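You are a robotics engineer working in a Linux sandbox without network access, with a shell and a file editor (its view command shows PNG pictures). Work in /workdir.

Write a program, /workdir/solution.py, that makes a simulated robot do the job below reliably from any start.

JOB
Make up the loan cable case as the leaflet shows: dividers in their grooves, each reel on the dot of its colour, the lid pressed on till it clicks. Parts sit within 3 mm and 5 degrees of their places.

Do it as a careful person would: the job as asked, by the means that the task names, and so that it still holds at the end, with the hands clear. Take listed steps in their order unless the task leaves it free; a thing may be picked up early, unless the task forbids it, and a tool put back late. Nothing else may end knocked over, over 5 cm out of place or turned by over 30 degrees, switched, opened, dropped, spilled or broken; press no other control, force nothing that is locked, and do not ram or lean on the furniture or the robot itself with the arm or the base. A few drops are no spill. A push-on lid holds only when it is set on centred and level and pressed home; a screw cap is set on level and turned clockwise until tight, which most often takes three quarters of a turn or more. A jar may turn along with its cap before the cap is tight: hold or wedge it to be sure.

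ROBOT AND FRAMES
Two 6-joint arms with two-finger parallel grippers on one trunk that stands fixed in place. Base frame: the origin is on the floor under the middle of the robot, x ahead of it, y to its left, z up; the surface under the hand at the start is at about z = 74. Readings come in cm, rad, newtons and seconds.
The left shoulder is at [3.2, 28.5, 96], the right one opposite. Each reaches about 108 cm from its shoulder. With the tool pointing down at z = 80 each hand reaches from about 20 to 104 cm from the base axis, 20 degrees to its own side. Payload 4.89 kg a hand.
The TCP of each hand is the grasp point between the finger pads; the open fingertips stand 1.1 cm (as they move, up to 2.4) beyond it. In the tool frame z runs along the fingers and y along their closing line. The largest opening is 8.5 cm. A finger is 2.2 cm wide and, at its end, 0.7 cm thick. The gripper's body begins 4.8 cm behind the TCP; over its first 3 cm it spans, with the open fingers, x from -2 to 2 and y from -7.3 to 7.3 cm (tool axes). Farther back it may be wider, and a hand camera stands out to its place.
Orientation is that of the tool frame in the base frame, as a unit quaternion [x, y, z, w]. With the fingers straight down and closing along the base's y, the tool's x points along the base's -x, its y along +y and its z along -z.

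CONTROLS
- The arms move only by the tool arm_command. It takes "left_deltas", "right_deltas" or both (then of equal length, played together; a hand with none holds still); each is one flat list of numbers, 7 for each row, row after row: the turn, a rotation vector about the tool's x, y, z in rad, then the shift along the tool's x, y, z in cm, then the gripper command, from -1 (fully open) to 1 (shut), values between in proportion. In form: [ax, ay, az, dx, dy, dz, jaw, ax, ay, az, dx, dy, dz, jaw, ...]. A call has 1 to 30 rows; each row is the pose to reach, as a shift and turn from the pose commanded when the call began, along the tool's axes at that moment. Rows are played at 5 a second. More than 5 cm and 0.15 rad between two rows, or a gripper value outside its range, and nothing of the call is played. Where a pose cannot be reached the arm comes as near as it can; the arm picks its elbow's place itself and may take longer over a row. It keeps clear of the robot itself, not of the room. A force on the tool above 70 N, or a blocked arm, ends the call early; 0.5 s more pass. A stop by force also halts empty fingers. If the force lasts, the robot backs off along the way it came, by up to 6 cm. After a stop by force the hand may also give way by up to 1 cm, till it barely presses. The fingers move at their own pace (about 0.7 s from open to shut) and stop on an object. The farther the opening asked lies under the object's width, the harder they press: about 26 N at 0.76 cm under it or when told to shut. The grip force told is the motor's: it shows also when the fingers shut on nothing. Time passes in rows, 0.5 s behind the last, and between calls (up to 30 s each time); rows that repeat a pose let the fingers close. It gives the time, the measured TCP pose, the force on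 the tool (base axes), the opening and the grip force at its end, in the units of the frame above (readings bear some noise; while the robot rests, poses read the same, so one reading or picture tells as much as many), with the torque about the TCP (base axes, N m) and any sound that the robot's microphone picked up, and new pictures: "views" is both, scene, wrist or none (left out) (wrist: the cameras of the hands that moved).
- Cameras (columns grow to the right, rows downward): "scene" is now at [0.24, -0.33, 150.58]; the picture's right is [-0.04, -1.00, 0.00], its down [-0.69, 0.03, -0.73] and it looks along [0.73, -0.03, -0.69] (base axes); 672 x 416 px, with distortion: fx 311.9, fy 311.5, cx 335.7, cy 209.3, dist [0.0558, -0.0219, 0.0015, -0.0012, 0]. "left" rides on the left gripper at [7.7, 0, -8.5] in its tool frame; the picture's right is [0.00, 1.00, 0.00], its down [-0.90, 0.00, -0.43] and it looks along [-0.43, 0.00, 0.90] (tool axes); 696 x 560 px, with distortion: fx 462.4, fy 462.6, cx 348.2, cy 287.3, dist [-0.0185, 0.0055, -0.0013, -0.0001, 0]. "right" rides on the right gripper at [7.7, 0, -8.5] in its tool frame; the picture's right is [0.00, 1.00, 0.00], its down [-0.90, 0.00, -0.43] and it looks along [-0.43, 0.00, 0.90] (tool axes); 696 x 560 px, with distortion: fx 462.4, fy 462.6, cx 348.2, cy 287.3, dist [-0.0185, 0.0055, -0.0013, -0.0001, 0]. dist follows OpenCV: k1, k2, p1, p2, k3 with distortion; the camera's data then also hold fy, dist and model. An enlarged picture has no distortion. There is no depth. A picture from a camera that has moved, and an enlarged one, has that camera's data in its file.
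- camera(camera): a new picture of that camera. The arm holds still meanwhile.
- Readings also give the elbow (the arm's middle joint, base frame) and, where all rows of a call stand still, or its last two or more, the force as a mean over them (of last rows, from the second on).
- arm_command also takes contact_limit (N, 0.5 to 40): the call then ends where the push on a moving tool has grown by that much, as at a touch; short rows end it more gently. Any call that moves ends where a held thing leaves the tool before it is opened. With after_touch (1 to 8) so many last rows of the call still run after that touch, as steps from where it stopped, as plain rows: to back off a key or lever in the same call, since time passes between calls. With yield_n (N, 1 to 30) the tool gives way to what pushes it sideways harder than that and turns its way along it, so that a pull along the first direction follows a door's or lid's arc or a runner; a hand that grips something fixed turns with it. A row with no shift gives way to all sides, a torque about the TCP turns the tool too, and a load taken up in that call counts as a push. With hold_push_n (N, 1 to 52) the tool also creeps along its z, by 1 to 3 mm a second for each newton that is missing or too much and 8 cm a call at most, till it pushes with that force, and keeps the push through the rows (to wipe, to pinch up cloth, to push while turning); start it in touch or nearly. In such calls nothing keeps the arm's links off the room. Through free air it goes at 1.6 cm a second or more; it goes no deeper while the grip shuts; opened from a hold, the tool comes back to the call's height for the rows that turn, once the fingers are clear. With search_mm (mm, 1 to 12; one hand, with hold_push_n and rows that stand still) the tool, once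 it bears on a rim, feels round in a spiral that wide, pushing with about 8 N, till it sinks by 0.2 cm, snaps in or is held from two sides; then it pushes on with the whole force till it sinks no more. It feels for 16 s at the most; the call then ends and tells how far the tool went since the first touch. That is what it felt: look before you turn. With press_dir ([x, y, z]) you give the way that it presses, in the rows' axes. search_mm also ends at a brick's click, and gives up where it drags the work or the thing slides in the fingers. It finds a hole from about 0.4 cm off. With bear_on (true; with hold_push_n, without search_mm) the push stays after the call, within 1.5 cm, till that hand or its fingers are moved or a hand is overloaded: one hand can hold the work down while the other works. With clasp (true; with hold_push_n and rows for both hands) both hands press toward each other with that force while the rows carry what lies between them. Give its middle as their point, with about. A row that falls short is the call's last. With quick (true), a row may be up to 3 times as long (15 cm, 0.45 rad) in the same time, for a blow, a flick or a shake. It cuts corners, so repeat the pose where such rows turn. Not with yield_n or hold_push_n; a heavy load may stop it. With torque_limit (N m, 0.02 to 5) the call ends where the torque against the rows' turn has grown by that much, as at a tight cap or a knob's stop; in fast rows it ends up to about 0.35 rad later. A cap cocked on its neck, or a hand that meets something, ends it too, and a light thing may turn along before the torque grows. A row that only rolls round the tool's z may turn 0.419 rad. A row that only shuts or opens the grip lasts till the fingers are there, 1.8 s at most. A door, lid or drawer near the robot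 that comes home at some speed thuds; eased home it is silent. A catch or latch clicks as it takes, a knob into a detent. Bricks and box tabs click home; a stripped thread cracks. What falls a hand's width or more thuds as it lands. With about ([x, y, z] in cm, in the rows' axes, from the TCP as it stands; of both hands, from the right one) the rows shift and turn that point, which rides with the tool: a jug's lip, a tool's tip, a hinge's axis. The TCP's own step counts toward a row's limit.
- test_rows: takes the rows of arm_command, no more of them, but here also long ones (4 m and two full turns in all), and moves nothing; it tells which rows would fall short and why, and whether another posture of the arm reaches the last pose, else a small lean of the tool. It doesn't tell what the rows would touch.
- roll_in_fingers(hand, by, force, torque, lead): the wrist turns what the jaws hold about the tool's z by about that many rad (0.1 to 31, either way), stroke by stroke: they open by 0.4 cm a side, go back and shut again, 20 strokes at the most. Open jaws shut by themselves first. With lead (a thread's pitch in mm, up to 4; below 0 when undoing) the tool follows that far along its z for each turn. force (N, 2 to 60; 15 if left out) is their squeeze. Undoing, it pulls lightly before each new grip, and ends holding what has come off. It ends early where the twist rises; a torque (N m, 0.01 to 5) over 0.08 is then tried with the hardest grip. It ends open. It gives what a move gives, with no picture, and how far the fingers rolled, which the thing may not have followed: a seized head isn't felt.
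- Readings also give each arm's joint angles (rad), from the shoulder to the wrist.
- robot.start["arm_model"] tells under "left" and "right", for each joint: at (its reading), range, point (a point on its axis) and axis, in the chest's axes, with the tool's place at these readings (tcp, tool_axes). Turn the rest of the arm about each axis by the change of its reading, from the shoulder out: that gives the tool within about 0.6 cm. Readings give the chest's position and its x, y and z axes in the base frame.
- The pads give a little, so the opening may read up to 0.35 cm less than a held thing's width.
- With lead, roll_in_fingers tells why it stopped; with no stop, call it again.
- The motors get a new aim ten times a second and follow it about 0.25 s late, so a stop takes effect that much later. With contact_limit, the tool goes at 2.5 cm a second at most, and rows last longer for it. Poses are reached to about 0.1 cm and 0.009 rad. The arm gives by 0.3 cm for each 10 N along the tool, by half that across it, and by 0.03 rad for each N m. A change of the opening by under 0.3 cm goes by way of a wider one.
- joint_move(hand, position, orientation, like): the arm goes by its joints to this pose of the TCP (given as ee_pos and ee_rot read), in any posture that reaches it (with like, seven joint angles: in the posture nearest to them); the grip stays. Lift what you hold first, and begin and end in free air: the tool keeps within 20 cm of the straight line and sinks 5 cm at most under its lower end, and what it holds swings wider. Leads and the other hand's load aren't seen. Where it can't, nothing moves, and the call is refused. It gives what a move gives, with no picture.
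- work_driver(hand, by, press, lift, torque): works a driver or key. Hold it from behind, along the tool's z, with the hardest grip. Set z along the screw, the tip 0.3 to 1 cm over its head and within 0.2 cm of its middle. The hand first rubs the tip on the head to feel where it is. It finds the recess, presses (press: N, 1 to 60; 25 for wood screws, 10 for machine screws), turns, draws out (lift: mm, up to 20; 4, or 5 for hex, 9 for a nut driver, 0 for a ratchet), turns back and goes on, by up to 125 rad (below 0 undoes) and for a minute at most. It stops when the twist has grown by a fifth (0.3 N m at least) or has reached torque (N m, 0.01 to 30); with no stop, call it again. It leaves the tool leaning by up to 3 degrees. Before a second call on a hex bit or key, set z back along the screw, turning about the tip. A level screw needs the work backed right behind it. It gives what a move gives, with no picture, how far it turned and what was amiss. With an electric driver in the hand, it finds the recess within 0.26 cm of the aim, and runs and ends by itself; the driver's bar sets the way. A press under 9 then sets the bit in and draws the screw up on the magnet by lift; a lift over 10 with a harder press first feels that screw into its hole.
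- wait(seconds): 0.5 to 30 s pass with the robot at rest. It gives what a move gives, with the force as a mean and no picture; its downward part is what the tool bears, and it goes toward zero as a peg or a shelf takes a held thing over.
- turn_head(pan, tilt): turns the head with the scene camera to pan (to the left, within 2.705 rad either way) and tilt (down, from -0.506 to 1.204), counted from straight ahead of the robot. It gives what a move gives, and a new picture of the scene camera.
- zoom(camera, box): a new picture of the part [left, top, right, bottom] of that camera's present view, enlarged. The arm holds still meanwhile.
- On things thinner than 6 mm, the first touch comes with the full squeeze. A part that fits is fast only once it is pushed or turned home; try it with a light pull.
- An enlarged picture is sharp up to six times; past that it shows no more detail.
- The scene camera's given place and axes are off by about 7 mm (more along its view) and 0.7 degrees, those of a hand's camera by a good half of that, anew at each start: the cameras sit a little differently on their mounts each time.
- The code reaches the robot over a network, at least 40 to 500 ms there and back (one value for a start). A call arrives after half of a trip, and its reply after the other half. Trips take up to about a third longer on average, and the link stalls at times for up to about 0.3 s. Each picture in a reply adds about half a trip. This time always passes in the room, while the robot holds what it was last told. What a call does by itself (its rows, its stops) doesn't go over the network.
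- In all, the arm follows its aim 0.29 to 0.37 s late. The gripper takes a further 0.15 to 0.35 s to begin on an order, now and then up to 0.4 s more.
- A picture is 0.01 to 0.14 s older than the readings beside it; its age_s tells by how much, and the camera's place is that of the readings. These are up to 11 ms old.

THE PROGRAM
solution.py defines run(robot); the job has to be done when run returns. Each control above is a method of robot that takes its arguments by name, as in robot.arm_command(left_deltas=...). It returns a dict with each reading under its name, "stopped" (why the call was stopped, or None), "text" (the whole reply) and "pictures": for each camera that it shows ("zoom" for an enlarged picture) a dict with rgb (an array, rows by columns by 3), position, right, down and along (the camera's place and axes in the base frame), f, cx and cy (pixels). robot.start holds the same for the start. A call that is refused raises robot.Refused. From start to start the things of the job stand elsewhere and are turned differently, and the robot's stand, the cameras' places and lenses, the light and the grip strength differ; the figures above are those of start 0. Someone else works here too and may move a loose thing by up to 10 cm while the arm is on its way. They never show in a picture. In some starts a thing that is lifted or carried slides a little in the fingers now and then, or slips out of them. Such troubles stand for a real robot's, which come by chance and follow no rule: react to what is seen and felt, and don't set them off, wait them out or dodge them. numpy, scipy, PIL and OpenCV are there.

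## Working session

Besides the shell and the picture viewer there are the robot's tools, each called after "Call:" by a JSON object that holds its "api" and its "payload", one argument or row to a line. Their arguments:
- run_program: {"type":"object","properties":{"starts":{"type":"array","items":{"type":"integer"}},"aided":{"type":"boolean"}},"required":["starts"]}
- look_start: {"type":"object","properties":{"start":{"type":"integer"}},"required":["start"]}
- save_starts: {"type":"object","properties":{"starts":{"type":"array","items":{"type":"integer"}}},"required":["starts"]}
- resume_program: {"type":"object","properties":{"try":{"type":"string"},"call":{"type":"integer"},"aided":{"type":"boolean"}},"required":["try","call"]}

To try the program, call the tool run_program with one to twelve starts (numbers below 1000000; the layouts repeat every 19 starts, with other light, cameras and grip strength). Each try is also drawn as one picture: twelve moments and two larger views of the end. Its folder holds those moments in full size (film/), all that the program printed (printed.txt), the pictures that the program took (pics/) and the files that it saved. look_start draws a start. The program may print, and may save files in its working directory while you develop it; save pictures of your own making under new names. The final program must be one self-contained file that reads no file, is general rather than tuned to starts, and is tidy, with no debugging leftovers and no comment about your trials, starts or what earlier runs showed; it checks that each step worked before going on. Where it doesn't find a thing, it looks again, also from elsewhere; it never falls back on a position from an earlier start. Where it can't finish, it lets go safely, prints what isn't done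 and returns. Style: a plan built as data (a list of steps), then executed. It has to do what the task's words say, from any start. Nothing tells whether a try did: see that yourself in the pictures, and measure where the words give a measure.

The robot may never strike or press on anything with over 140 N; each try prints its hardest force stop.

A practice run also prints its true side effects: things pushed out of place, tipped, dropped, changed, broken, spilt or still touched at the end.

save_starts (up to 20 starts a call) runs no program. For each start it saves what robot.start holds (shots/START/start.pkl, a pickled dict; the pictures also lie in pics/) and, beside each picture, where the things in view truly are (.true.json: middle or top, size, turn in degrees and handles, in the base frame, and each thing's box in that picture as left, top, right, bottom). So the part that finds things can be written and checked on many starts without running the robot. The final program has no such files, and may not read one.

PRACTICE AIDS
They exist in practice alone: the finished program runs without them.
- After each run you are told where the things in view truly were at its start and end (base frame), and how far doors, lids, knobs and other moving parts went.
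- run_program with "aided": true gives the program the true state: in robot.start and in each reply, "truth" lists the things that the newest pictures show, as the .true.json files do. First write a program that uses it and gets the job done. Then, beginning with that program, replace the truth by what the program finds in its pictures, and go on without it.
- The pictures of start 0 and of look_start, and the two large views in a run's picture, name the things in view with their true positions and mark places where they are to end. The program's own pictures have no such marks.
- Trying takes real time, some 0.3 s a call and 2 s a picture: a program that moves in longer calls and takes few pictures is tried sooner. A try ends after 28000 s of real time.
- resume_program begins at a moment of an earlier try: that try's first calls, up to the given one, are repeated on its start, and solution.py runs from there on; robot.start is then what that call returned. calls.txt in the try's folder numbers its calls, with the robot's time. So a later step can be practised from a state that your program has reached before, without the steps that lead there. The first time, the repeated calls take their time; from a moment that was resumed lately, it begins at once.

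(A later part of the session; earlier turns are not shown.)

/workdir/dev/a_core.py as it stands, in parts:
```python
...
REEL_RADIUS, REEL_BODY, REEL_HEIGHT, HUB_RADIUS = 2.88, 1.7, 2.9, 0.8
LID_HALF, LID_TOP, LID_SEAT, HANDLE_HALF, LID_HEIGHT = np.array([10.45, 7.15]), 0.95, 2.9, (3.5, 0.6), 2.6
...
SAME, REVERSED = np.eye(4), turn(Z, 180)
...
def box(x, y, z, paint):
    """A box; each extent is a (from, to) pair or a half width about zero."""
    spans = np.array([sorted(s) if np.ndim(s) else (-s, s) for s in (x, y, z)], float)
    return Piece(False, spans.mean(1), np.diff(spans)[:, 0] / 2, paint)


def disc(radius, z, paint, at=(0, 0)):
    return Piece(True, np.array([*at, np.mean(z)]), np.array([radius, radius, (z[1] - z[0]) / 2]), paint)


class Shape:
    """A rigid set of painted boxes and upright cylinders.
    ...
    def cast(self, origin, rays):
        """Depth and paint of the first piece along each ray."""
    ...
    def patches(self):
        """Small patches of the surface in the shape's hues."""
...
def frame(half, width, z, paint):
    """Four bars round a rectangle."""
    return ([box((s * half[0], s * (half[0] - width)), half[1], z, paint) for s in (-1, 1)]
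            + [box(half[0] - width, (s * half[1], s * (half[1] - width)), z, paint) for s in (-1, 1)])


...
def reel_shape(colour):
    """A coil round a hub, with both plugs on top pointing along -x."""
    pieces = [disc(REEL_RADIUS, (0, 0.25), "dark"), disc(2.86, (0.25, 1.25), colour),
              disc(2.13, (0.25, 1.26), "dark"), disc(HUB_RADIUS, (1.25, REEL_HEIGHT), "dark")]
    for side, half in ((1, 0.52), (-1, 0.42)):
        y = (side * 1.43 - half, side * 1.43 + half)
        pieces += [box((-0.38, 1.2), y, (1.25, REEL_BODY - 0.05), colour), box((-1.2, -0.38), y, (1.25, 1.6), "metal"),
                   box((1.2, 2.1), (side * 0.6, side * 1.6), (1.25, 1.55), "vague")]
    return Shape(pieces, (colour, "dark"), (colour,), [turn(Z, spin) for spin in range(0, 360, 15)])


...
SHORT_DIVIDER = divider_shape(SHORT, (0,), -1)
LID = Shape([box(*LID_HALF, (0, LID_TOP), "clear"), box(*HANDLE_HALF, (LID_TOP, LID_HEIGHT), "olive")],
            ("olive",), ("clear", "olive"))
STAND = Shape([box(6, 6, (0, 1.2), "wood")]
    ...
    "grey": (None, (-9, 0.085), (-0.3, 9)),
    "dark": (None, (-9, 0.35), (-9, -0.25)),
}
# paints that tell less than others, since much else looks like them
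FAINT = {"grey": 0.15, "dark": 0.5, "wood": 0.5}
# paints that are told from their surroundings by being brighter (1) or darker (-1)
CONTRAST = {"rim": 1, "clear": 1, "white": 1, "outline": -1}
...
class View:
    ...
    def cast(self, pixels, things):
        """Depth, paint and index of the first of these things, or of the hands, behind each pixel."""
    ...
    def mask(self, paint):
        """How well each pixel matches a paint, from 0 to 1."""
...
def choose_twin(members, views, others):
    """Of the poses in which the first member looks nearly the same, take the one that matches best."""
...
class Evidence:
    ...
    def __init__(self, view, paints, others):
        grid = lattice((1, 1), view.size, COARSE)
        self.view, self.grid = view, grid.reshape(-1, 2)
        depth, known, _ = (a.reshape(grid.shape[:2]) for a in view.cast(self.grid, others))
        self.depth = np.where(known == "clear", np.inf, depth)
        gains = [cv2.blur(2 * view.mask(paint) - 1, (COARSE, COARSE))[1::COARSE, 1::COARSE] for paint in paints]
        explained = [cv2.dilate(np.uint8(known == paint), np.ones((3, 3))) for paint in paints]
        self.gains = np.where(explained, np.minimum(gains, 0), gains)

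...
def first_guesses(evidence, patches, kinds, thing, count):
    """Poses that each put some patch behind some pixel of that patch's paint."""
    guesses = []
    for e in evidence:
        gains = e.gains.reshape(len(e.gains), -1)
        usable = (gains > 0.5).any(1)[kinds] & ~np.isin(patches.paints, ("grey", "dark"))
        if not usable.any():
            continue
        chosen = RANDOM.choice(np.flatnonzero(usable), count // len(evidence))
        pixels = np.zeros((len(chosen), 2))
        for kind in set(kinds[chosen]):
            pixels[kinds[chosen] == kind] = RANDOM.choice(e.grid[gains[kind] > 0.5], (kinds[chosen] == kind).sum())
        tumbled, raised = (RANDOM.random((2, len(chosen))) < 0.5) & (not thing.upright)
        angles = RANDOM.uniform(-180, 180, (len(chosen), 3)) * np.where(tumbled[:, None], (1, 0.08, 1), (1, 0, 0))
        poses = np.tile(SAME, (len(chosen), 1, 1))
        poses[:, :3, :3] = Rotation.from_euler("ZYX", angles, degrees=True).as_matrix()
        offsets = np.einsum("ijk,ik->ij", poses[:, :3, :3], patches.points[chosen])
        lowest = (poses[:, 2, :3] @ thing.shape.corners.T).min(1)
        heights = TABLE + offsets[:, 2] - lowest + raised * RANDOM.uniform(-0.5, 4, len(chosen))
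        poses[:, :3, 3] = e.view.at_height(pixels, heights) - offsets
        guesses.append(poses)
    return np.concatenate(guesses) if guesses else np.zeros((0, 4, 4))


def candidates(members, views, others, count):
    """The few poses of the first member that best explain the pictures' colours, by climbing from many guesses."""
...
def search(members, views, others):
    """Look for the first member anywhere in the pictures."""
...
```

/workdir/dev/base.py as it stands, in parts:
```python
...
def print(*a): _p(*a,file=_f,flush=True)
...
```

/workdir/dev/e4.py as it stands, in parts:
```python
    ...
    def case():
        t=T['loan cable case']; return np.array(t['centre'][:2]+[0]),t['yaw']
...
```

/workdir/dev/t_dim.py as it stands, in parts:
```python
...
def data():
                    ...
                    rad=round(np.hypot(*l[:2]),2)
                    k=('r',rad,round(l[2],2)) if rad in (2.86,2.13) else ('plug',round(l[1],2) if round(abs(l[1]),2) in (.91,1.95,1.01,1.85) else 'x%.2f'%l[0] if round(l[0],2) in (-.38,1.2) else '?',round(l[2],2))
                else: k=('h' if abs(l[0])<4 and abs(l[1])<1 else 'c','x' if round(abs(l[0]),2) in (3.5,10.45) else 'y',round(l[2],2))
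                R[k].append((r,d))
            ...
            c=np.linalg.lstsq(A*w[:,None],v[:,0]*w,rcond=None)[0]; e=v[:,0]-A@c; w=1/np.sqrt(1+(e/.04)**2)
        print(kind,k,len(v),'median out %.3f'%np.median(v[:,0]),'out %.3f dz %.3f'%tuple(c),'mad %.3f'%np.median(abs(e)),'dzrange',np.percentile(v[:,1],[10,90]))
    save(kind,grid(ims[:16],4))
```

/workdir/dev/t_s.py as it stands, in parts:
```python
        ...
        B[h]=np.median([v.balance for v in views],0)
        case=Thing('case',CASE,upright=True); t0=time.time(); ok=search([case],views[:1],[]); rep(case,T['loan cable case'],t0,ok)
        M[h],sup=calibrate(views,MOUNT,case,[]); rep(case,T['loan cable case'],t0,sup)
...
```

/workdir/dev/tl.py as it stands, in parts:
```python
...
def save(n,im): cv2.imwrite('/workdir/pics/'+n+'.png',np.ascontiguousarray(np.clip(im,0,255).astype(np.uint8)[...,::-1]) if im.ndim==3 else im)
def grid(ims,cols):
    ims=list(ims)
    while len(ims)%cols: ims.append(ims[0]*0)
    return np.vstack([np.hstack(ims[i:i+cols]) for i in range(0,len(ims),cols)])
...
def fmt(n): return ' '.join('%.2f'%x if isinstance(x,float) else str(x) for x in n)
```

View /workdir/pics/reel.png

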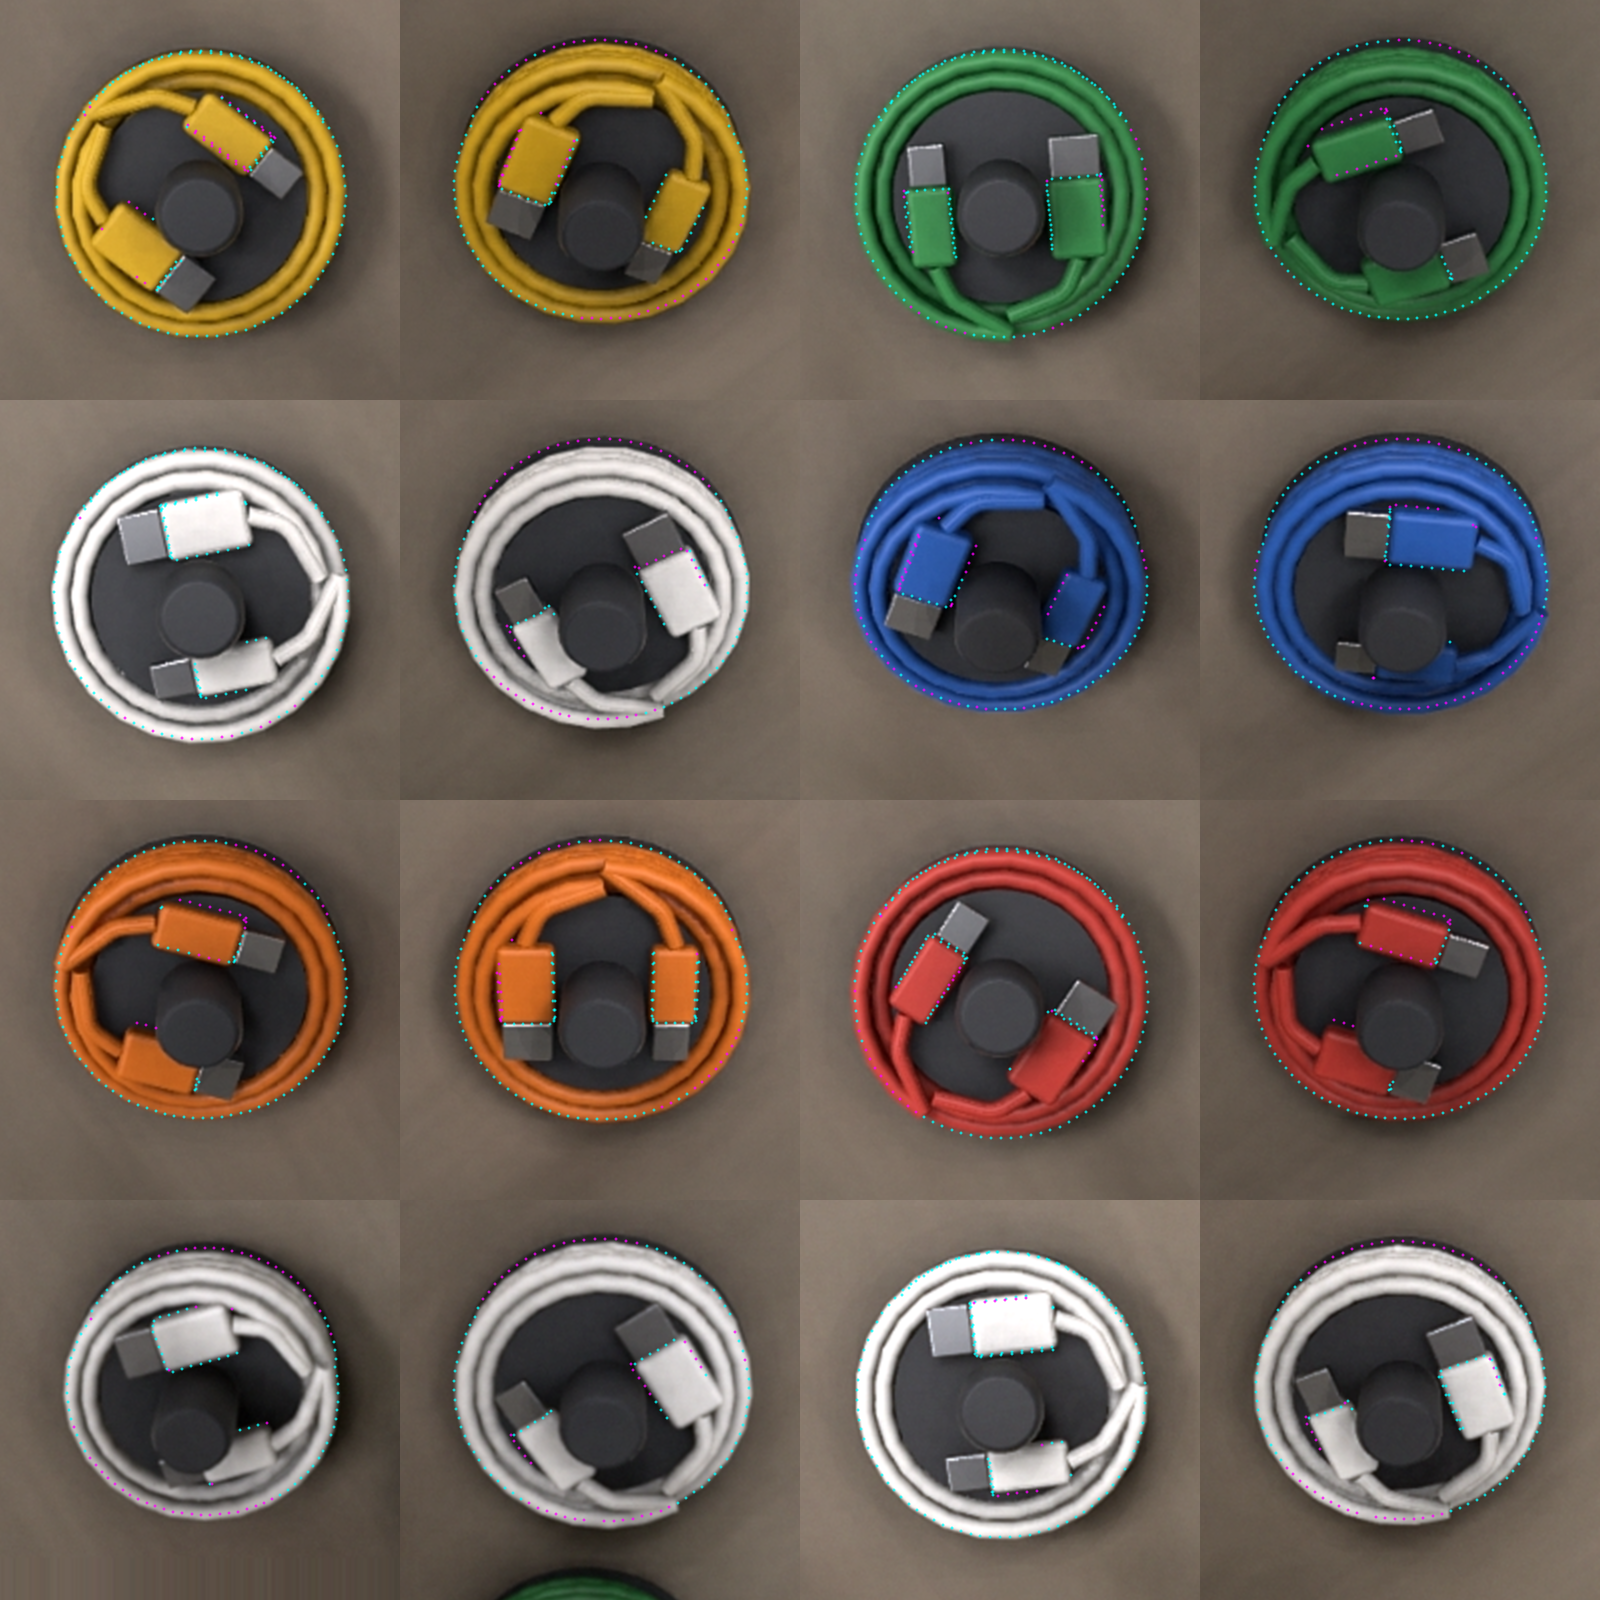

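```bash
cd /workdir/dev && python - <<'EOF'
s=open('a_core.py').read()
a=s.index('    pieces = [disc(REEL_RADIUS, (0, 0.25), "dark")'); b=s.index('    return Shape(pieces, (colour, "dark")')
s=s[:a]+'''    pieces = [disc(REEL_RADIUS, (0, 0.25), "dark"), disc(2.8, (0.25, 0.5), "dark"), disc(2.85, (0.5, 1.3), colour),
              disc(2.13, (1.29, 1.3), colour), disc(2.13, (0.5, 1.31), "dark"),
              disc(HUB_RADIUS, (1.3, REEL_HEIGHT), "dark")]
    for side, half in ((1, 0.52), (-1, 0.42)):
        y = (side * 1.4 - half, side * 1.4 + half)
        pieces += [box((-0.38, 1.2), y, (1.45, 1.65), colour), box((-1.2, -0.38), y, (1.45, 1.62), "metal"),
                   box((1.2, 2.4), (0, side * 1.6), (1.3, 1.55), "vague")]
'''+s[b:]
s=s.replace('''LID = Shape([box(*LID_HALF, (0, LID_TOP), "clear"), box(*HANDLE_HALF, (LID_TOP, LID_HEIGHT), "olive")],
            ("olive",), ("clear", "olive"))''','''LID = Shape([box(10.49, 7.17, (0.05, 0.75), "clear"), box(3.45, 0.65, (1.15, 2.5), "olive")],
            ("olive",), ("clear", "olive"))''')
open('a_core.py','w').write(s)
s=open('t_dim.py').read()
s=s.replace("(2.86,2.13)","(2.85,2.13)").replace("(.91,1.95,1.01,1.85)","(.88,1.92,.98,1.82)").replace("(3.5,10.45)","(3.45,10.49)").replace("print(kind,k,","print(kind,fmt(k),")
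open('t_dim.py','w').write(s)
EOF
python t_dim.py
```

```text
reel plug x-0.38 1.45 296 median out -0.002 out 0.004 dz 0.098 mad 0.018 dzrange [-0.18  0.19]
reel plug x-0.38 1.65 465 median out 0.006 out 0.005 dz 0.011 mad 0.020 dzrange [-0.31  0.45]
reel plug -0.98 1.45 209 median out 0.031 out 0.041 dz 0.151 mad 0.024 dzrange [-0.28  0.12]
reel plug -0.98 1.65 289 median out 0.050 out 0.044 dz 0.038 mad 0.022 dzrange [-0.24  0.38]
reel plug -1.82 1.45 234 median out -0.016 out -0.008 dz 0.159 mad 0.014 dzrange [-0.34  0.25]
reel plug -1.82 1.65 184 median out -0.014 out -0.013 dz -0.012 mad 0.014 dzrange [-0.12  0.31]
reel plug 0.88 1.45 210 median out -0.017 out -0.022 dz 0.117 mad 0.017 dzrange [-0.37  0.18]
reel plug 0.88 1.65 224 median out -0.025 out -0.030 dz 0.046 mad 0.016 dzrange [-0.12  0.48]
reel plug 1.92 1.45 45 median out 0.058 out 0.078 dz 0.226 mad 0.014 dzrange [-0.46 -0.01]
reel r 2.13 1.30 1562 median out -0.023 out -0.021 dz 0.033 mad 0.020 dzrange [-0.46  0.3 ]
reel r 2.85 0.50 1778 median out -0.005 out 0.002 dz 0.060 mad 0.019 dzrange [-0.29  0.05]
reel r 2.85 1.30 3228 median out 0.008 out -0.003 dz 0.050 mad 0.023 dzrange [-0.01  0.54]
lid c x 0.05 327 median out 0.006 out 0.016 dz 0.167 mad 0.011 dzrange [-0.15  0.05]
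lid c x 0.75 1133 median out -0.003 out 0.012 dz -0.033 mad 0.013 dzrange [0.01 0.77]
lid c y 0.05 776 median out 0.004 out 0.018 dz 0.067 mad 0.013 dzrange [-0.33 -0.05]
lid c y 0.75 994 median out 0.000 out 0.045 dz -0.068 mad 0.015 dzrange [-0.05  0.74]
lid h x 1.15 48 median out -0.005 out -0.011 dz -0.015 mad 0.020 dzrange [-0.39  0.1 ]
lid h x 2.50 83 median out -0.007 out 0.033 dz -0.097 mad 0.016 dzrange [0.08 0.62]
lid h y 1.15 288 median out -0.018 out -0.011 dz 0.014 mad 0.009 dzrange [-0.54 -0.33]
lid h y 2.50 290 median out 0.003 out 0.033 dz -0.057 mad 0.010 dzrange [0.41 0.6 ]
```

```bash
cd /workdir/dev && python - <<'EOF'
s=open('a_core.py').read()
a=s.index('    pieces = [disc(REEL_RADIUS, (0, 0.25), "dark")'); b=s.index('    return Shape(pieces, (colour, "dark")')
s=s[:a]+'''    pieces = [disc(REEL_RADIUS, (0, 0.25), "dark"), disc(2.8, (0.25, 0.55), "dark"), disc(2.85, (0.55, 1.34), colour),
              disc(2.11, (1.33, 1.34), colour), disc(2.11, (0.55, 1.35), "dark"),
              disc(HUB_RADIUS, (1.35, REEL_HEIGHT), "dark"), box((1.2, 2.4), 1.6, (1.35, 1.55), "vague")]
    for y in ((0.91, 1.97), (-0.94, -1.81)):
        pieces += [box((-0.38, 1.2), y, (1.58, 1.67), colour), box((-1.2, -0.38), y, (1.58, 1.65), "metal")]
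'''+s[b:]
open('a_core.py','w').write(s)
s=open('t_s.py').read()
s=s.replace("ok=search([case],views[:1],[]);","case.pose=SAME; case.pose=candidates([case],views[:1],[],3000)[0]; choose_twin([case],views[:1],[]); ok=1;")
open('t_s.py','w').write(s)
EOF
python t_s.py | cut -c1-170
```

```text
9
   case 1 0.3s [0.43 0.09 0.  ] yaw 0.7 tilt 0.0 
   case 0.9910012138480672 0.5s [ 0.01 -0.    0.  ] yaw 0.3 tilt 0.0 
   case 1 0.1s [ 0.08 -0.01  0.  ] yaw 0.1 tilt 0.0 
   case 0.9839136544836281 0.3s [ 0.03 -0.03  0.  ] yaw 0.3 tilt 0.0 
   stand True 1.0s [-0.    0.02  0.  ] yaw 0.2 tilt 0.0 0.92 1035.77 0.93 161.79
   lid True 0.6s [ 0.01  0.03 -0.03] yaw 179.8 tilt 0.1 0.22 134.36 0.94 19.58 | 0.26 116.68 0.00 0.00 | 0.99 723.00 0.94 19.74 | 0.70 507.69 0.93 19.88
   div True 0.0s [ 0.04 -0.01  0.03] yaw 0.3 tilt 1.6 0.96 259.51 0.91 43.97
   div True 0.5s [ 0.04 -0.01  0.03] yaw -179.7 tilt 1.7 0.96 258.52 0.91 43.91 | 0.95 257.52 0.91 43.91
   div True 0.0s [-0.    0.03  0.04] yaw 0.1 tilt 1.3 0.94 145.46 0.83 17.49
   div True 0.6s [0.01 0.02 0.04] yaw 0.1 tilt 1.8 0.94 146.30 0.83 17.51 | 0.94 146.28 0.83 17.52 | 0.93 144.50 0.83 17.54
   div True 0.0s [ 0.07 -0.05 -0.  ] yaw 0.1 tilt 0.6 0.97 159.60 0.89 14.57
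   div True 0.5s [ 0.07 -0.06  0.  ] yaw 0.1 tilt 0.8 0.97 159.93 0.88 14.33 | 0.97 160.00 0.89 14.38 | 0.69 156.78 0.89 13.12
   white False 0.9s 0.39 43.40 0.55 1.26 | 0.43 26.28 0.56 0.88 | 0.14 13.10 0.63 2.47 | 0.63 45.78 0.59 1.20
   green True 0.7s [-0.   -0.05  0.07] yaw 0.3 tilt 1.6 0.96 394.00 0.97 29.05 | 0.96 395.00 0.96 28.40
   yellow True 0.9s [0.  0.  0.1] yaw 0.5 tilt 1.3 0.94 407.73 0.95 28.52 | 0.94 407.00 0.95 28.48 | 0.94 408.00 0.95 28.53
   red True 0.8s [0.01 0.02 0.06] yaw -0.0 tilt 0.5 0.95 388.00 0.97 29.03 | 0.96 388.00 0.97 29.24 | 0.96 389.00 0.96 29.04
   orange True 0.6s [-0.02 -0.02  0.1 ] yaw 1.4 tilt 0.8 0.95 394.35 0.94 27.56
   blue True 0.5s [-0.01 -0.04  0.15] yaw 1.4 tilt 1.0 0.82 330.51 0.96 28.04
10
   case 1 0.2s [0.13 0.   0.  ] yaw -0.7 tilt 0.0 
   case 0.9476423099422755 0.3s [ 0.03 -0.01  0.  ] yaw -0.4 tilt 0.0 
   case 1 0.1s [ 0.09  0.07 -0.  ] yaw 0.5 tilt 0.0 
   case 0.9983416252072969 0.3s [ 0.03 -0.03 -0.  ] yaw 0.0 tilt 0.0 
   stand True 0.9s [0.09 0.06 0.  ] yaw -0.3 tilt 0.0 0.91 1014.26 0.91 156.81
   lid True 0.5s [-0.02  0.06 -0.04] yaw -0.5 tilt 0.0 0.28 172.51 0.89 17.83 | 0.95 628.00 0.93 19.18 | 0.38 241.39 0.88 17.86 | 0.99 654.42 0.94 19.45
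   div True 0.0s [ 0.02 -0.01  0.06] yaw -0.1 tilt 1.8 0.97 264.94 0.90 42.82
   div True 0.5s [ 0.02 -0.01  0.07] yaw 179.9 tilt 1.9 0.97 264.91 0.90 42.81 | 0.44 150.97 0.83 31.27
   div True 0.0s [0.08 0.05 0.09] yaw -0.2 tilt 1.8 0.96 149.01 0.80 16.55
   div True 0.4s [0.08 0.05 0.1 ] yaw 179.8 tilt 2.2 0.95 149.49 0.81 16.62 | 0.95 149.45 0.81 16.63
   div True 0.0s [0.05 0.04 0.08] yaw -0.3 tilt 1.4 0.97 160.83 0.86 13.67
   div True 0.5s [0.06 0.03 0.08] yaw 179.7 tilt 1.8 0.61 91.98 0.83 11.40 | 0.97 159.42 0.86 13.56 | 0.97 159.41 0.86 13.59
   white False 0.6s 0.29 12.81 0.65 1.70 | 0.21 17.50 0.68 2.56 | 0 0 0.71 2.17 | 0.18 11.44 0.68 2.16
   green True 1.0s [-0.02 -0.01  0.1 ] yaw 0.5 tilt 1.5 0.96 393.00 0.95 28.32 | 0.96 392.00 0.95 28.34 | 0.96 391.00 0.95 28.28 | 0.96 392.00 0.95 28.29
   yellow True 0.7s [-0.04 -0.08  0.1 ] yaw 1.3 tilt 1.3 0.92 392.20 0.95 28.64 | 0.93 395.00 0.95 28.63
   red True 0.7s [-0.02 -0.01  0.06] yaw 0.8 tilt 0.6 0.95 386.00 0.97 29.54 | 0.95 387.00 0.97 29.66
   orange True 1.1s [-0.01 -0.02  0.07] yaw 1.7 tilt 1.4 0.96 355.46 0.93 25.47 | 0.96 355.45 0.93 25.49 | 0.96 355.38 0.93 25.47 | 0.96 355.62 0.93 25.46
   blue True 0.8s [ 0.01 -0.02  0.12] yaw 1.4 tilt 1.1 0.80 313.16 0.95 27.78 | 0.80 312.38 0.95 27.76 | 0.80 312.42 0.95 27.74
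11
   case 1 0.2s [ 0.23 -0.02  0.  ] yaw -0.1 tilt 0.0 
   case 0.9782831989458655 0.4s [-0.05 -0.04  0.  ] yaw 0.0 tilt 0.0 
   case 1 0.2s [-0.48 -0.63  0.  ] yaw 0.6 tilt 0.0 
   case 0.9948717948717949 0.3s [-0.05 -0.03  0.  ] yaw 0.1 tilt 0.0 
   stand True 1.0s [ 0.01 -0.05  0.  ] yaw 0.4 tilt 0.0 0.95 1068.45 0.95 169.11
   lid True 0.5s [ 0.   -0.   -0.03] yaw -179.7 tilt 0.2 0.33 186.60 0.94 19.19 | 0.38 238.72 0.93 19.96 | 0.96 740.99 0.95 20.48
   div True 0.0s [ 0.06 -0.08  0.04] yaw 0.3 tilt 1.9 0.95 257.10 0.95 47.40
   div True 0.5s [ 0.06 -0.08  0.04] yaw -179.7 tilt 1.9 0.95 257.12 0.95 47.40 | 0.95 256.15 0.95 47.26 | 0.96 258.09 0.95 47.40
   div True 0.0s [ 0.01 -0.06  0.08] yaw 0.4 tilt 1.7 0.97 151.54 0.92 22.06
   div True 0.5s [ 0.01 -0.06  0.08] yaw 0.4 tilt 1.8 0.97 151.53 0.92 22.03 | 0.97 151.53 0.92 22.02 | 0.87 175.51 0.95 22.75
   div True 0.0s [-0.02 -0.05  0.1 ] yaw 0.5 tilt 0.9 0.97 161.73 0.93 15.64
   div True 0.5s [-0.02 -0.05  0.19] yaw -179.4 tilt 2.9 0.97 216.04 0.93 15.18 | 0.97 216.54 0.94 15.26
   white False 0.6s 0.11 11.28 0.65 2.72 | 0.23 41.04 0.63 3.54 | 0.30 49.15 0.63 3.58 | 0.19 9.00 0.59 1.35
   green True 0.9s [-0.03  0.02  0.05] yaw 0.2 tilt 1.3 0.96 394.00 0.96 28.55 | 0.96 392.00 0.96 29.00 | 0.96 392.00 0.96 28.94 | 0.96 392.00 0.95 28.45
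   yellow True 0.9s [0.06 0.04 0.05] yaw 0.8 tilt 1.1 0.94 411.00 0.95 28.10 | 0.94 411.00 0.95 28.26 | 0.94 407.00 0.95 28.35 | 0.94 409.04 0.95 28.20
   red True 1.0s [-0.   -0.03  0.07] yaw 0.5 tilt 0.6 0.95 392.00 0.97 29.52 | 0.95 393.00 0.97 29.34 | 0.95 390.00 0.97 29.51 | 0.95 389.00 0.97 29.53
   orange True 1.0s [-0.03  0.04  0.04] yaw 0.8 tilt 1.1 0.94 389.00 0.94 28.21 | 0.94 391.00 0.94 28.15 | 0.94 391.00 0.95 28.28 | 0.94 392.00 0.95 28.33
   blue True 0.7s [-0.06  0.01  0.13] yaw 0.6 tilt 1.6 0.86 359.58 0.96 29.09 | 0.86 359.43 0.96 28.69
13
   case 1 0.2s [0.07 0.41 0.  ] yaw 0.7 tilt 0.0 
   case 0.9930302644530359 0.3s [-0.02 -0.05  0.  ] yaw 0.4 tilt 0.0 
   case 1 0.2s [-0.1   0.62  0.  ] yaw 0.4 tilt 0.0 
   case 0.9983633387888707 0.4s [-0.01 -0.06  0.  ] yaw 0.4 tilt 0.0 
   stand True 1.0s [-0.01 -0.06  0.  ] yaw 0.1 tilt 0.0 0.93 1012.37 0.94 165.45
   lid False 0.6s 0.17 78.28 0.00 0.00 | 0.17 78.30 0.00 0.00 | 0.36 233.81 0.90 19.44 | 0.30 151.88 0.98 20.67
   div True 0.1s [ 0.1  -0.07  0.03] yaw 0.2 tilt 1.6 0.97 267.43 0.91 44.72
   div True 0.6s [ 0.1  -0.07  0.03] yaw -179.8 tilt 1.7 0.97 267.46 0.91 44.79 | 0.97 267.44 0.91 44.72 | 0.97 266.41 0.91 44.82
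   div True 0.0s [-0.02 -0.08  0.01] yaw 0.0 tilt 0.1 0.95 145.35 0.86 19.92
   div True 0.6s [-0.01 -0.08  0.01] yaw -180.0 tilt 0.4 0.95 145.34 0.86 19.92 | 0.96 146.37 0.86 19.85 | 0.96 147.64 0.85 19.32 | 0.96 146.36 0.86 19.85
   div True 0.0s [ 0.01 -0.07 -0.09] yaw -0.0 tilt 0.3 0.94 151.12 0.86 14.27
   div True 0.6s [ 0.02 -0.07 -0.08] yaw 179.9 tilt 0.8 0.95 153.33 0.88 14.61 | 0.67 124.76 0.86 12.97 | 0.95 154.26 0.88 14.65 | 0.89 165.56 0.91 15.27
   white False 0.7s 0.15 10.54 0.67 2.26 | 0.18 12.87 0.68 2.27 | 0.38 32.36 0.67 1.47 | 0.18 9.02 0.67 1.82
   green True 1.0s [0.03 0.02 0.11] yaw 0.1 tilt 1.6 0.97 390.82 0.95 28.07 | 0.97 396.48 0.96 28.72 | 0.96 393.00 0.95 28.04 | 0.97 394.00 0.96 28.50
   yellow True 0.7s [0.04 0.02 0.16] yaw 1.5 tilt 1.7 0.95 415.89 0.95 28.32 | 0.95 413.00 0.95 28.44
   red True 1.0s [0.04 0.01 0.07] yaw 0.6 tilt 1.4 0.95 387.00 0.96 28.89 | 0.96 386.89 0.95 28.16 | 0.95 387.00 0.96 29.04 | 0.95 387.00 0.96 28.89
   orange True 0.8s [ 0.05 -0.04  0.15] yaw 1.0 tilt 1.3 0.95 392.00 0.95 28.01 | 0.95 392.00 0.95 28.01 | 0.95 392.00 0.95 28.06
   blue True 0.6s [ 0.05 -0.07  0.11] yaw 0.3 tilt 1.7 0.86 357.83 0.97 29.04
```

```bash
cd /workdir/dev && python - <<'EOF'
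s=open('a_core.py').read()
s=s.replace('''LID = Shape([box(10.49, 7.17, (0.05, 0.75), "clear"), box(3.45, 0.65, (1.15, 2.5), "olive")],
            ("olive",), ("clear", "olive"))''','''LID = Shape([*frame((10.49, 7.17), 0.33, (0.05, 0.75), "clear"), box(3.45, 0.65, (1.15, 2.5), "olive")],
            ("clear", "olive"), ("clear", "olive"))''')
s=s.replace('''    "dark": (None, (-9, 0.35), (-9, -0.25)),
''','''    "clear": (None, (-9, 0.1), (0, 9)),
    "dark": (None, (-9, 0.35), (-9, -0.25)),
''')
s=s.replace('FAINT = {"grey": 0.15, "dark": 0.5, "wood": 0.5}','FAINT = {"grey": 0.15, "clear": 0.25, "wood": 0.5}')
s=s.replace('''        self.depth = np.where(known == "clear", np.inf, depth)
''','''        self.depth = depth
''')
s=s.replace('''        explained = [cv2.dilate(np.uint8(known == paint), np.ones((3, 3))) for paint in paints]
''','''        explained = [cv2.dilate(np.uint8(np.isin(known, PALE if paint in PALE else paint)), np.ones((3, 3)))
                     for paint in paints]
''')
s=s.replace('''# paints that are told from''','''PALE = ("white", "grey", "clear", "rim", "wall")
# paints that are told from''')
s=s.replace('''        gains = e.gains.reshape(len(e.gains), -1)
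        usable = (gains > 0.5).any(1)[kinds] & ~np.isin(patches.paints, ("grey", "dark"))
''','''        fringes = [(gain > 0.5) & (cv2.erode(gain, np.ones((7, 7))) < 0) for gain in e.gains]
        usable = np.any(fringes, (1, 2))[kinds] & ~np.isin(patches.paints, ("grey", "clear", "dark"))
''')
s=s.replace('''RANDOM.choice(e.grid[gains[kind] > 0.5], (kinds[chosen] == kind).sum())''','''RANDOM.choice(e.grid[fringes[kind]], (kinds[chosen] == kind).sum())''')
s=s.replace('''        self.view, self.grid = view, grid.reshape(-1, 2)
        depth, known, _ = (a.reshape(grid.shape[:2]) for a in view.cast(self.grid, others))
        self.depth = depth
''','''        self.view, self.grid = view, grid
        self.depth, known, _ = (a.reshape(grid.shape[:2]) for a in view.cast(grid.reshape(-1, 2), others))
''')
open('a_core.py','w').write(s)
EOF
python t_s.py | cut -c1-190 | grep "white\|lid"
cat > t_m.py <<'EOF'
from t_dim import *
D=data(); ims=[]
for s,n,views,P,case in D:
    if s in (9,13) and ('white' in n or 'lid' in n):
        for v in views[:2]:
            p='white' if 'white' in n else 'clear'
            ims+= [cv2.resize(np.clip(v.rgb*110/v.balance,0,255),None,fx=.6,fy=.6), cv2.resize(np.dstack([v.mask(p),v.mask('olive'),v.mask('dark')*.6])*255,None,fx=.6,fy=.6)]
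save('m',grid(ims,4))
EOF
python t_m.py
```

```text
   lid True 0.6s [-0.01  0.03  0.04] yaw 179.9 tilt 0.5 0.94 1214.00 0.93 35.20 | 0.94 1213.00 0.93 35.20
   white True 0.7s [-0.03 -0.07  0.17] yaw -0.2 tilt 2.0 1.00 416.00 0.87 28.99 | 0.11 11.32 0.53 1.07 | 0.23 25.74 0.54 0.87
   lid True 0.6s [-0.05  0.06  0.  ] yaw -0.5 tilt 0.6 0.86 999.16 0.96 37.49
   white True 0.8s [ 0.05 -0.02  0.14] yaw -0.0 tilt 1.7 0.25 13.79 0.55 0.65 | 0.17 10.85 0.61 1.59 | 0.96 376.00 0.83 26.51 | 0 0 0.44 -0.80
   lid True 0.6s [-0.01 -0.01  0.03] yaw -179.6 tilt 0.4 0.91 1273.29 0.96 37.46 | 0.91 1273.31 0.96 37.46
   white True 0.9s [-0.02  0.01  0.07] yaw -0.2 tilt 2.5 0.99 411.00 0.88 29.11 | 0.16 11.12 0.48 -0.34 | 0.99 413.00 0.88 29.64 | 0.44 43.86 0.53 0.45
   lid True 0.7s [-0.    0.02  0.04] yaw 179.7 tilt 0.5 0.94 1286.00 0.94 35.58 | 0.94 1286.00 0.94 35.58
   white True 1.3s [-0.05 -0.03  0.19] yaw -0.0 tilt 1.9 0.65 291.57 0.76 19.31 | 0.99 406.00 0.86 27.79 | 0.99 402.00 0.86 27.94 | 0.99 404.00 0.86 27.96
```

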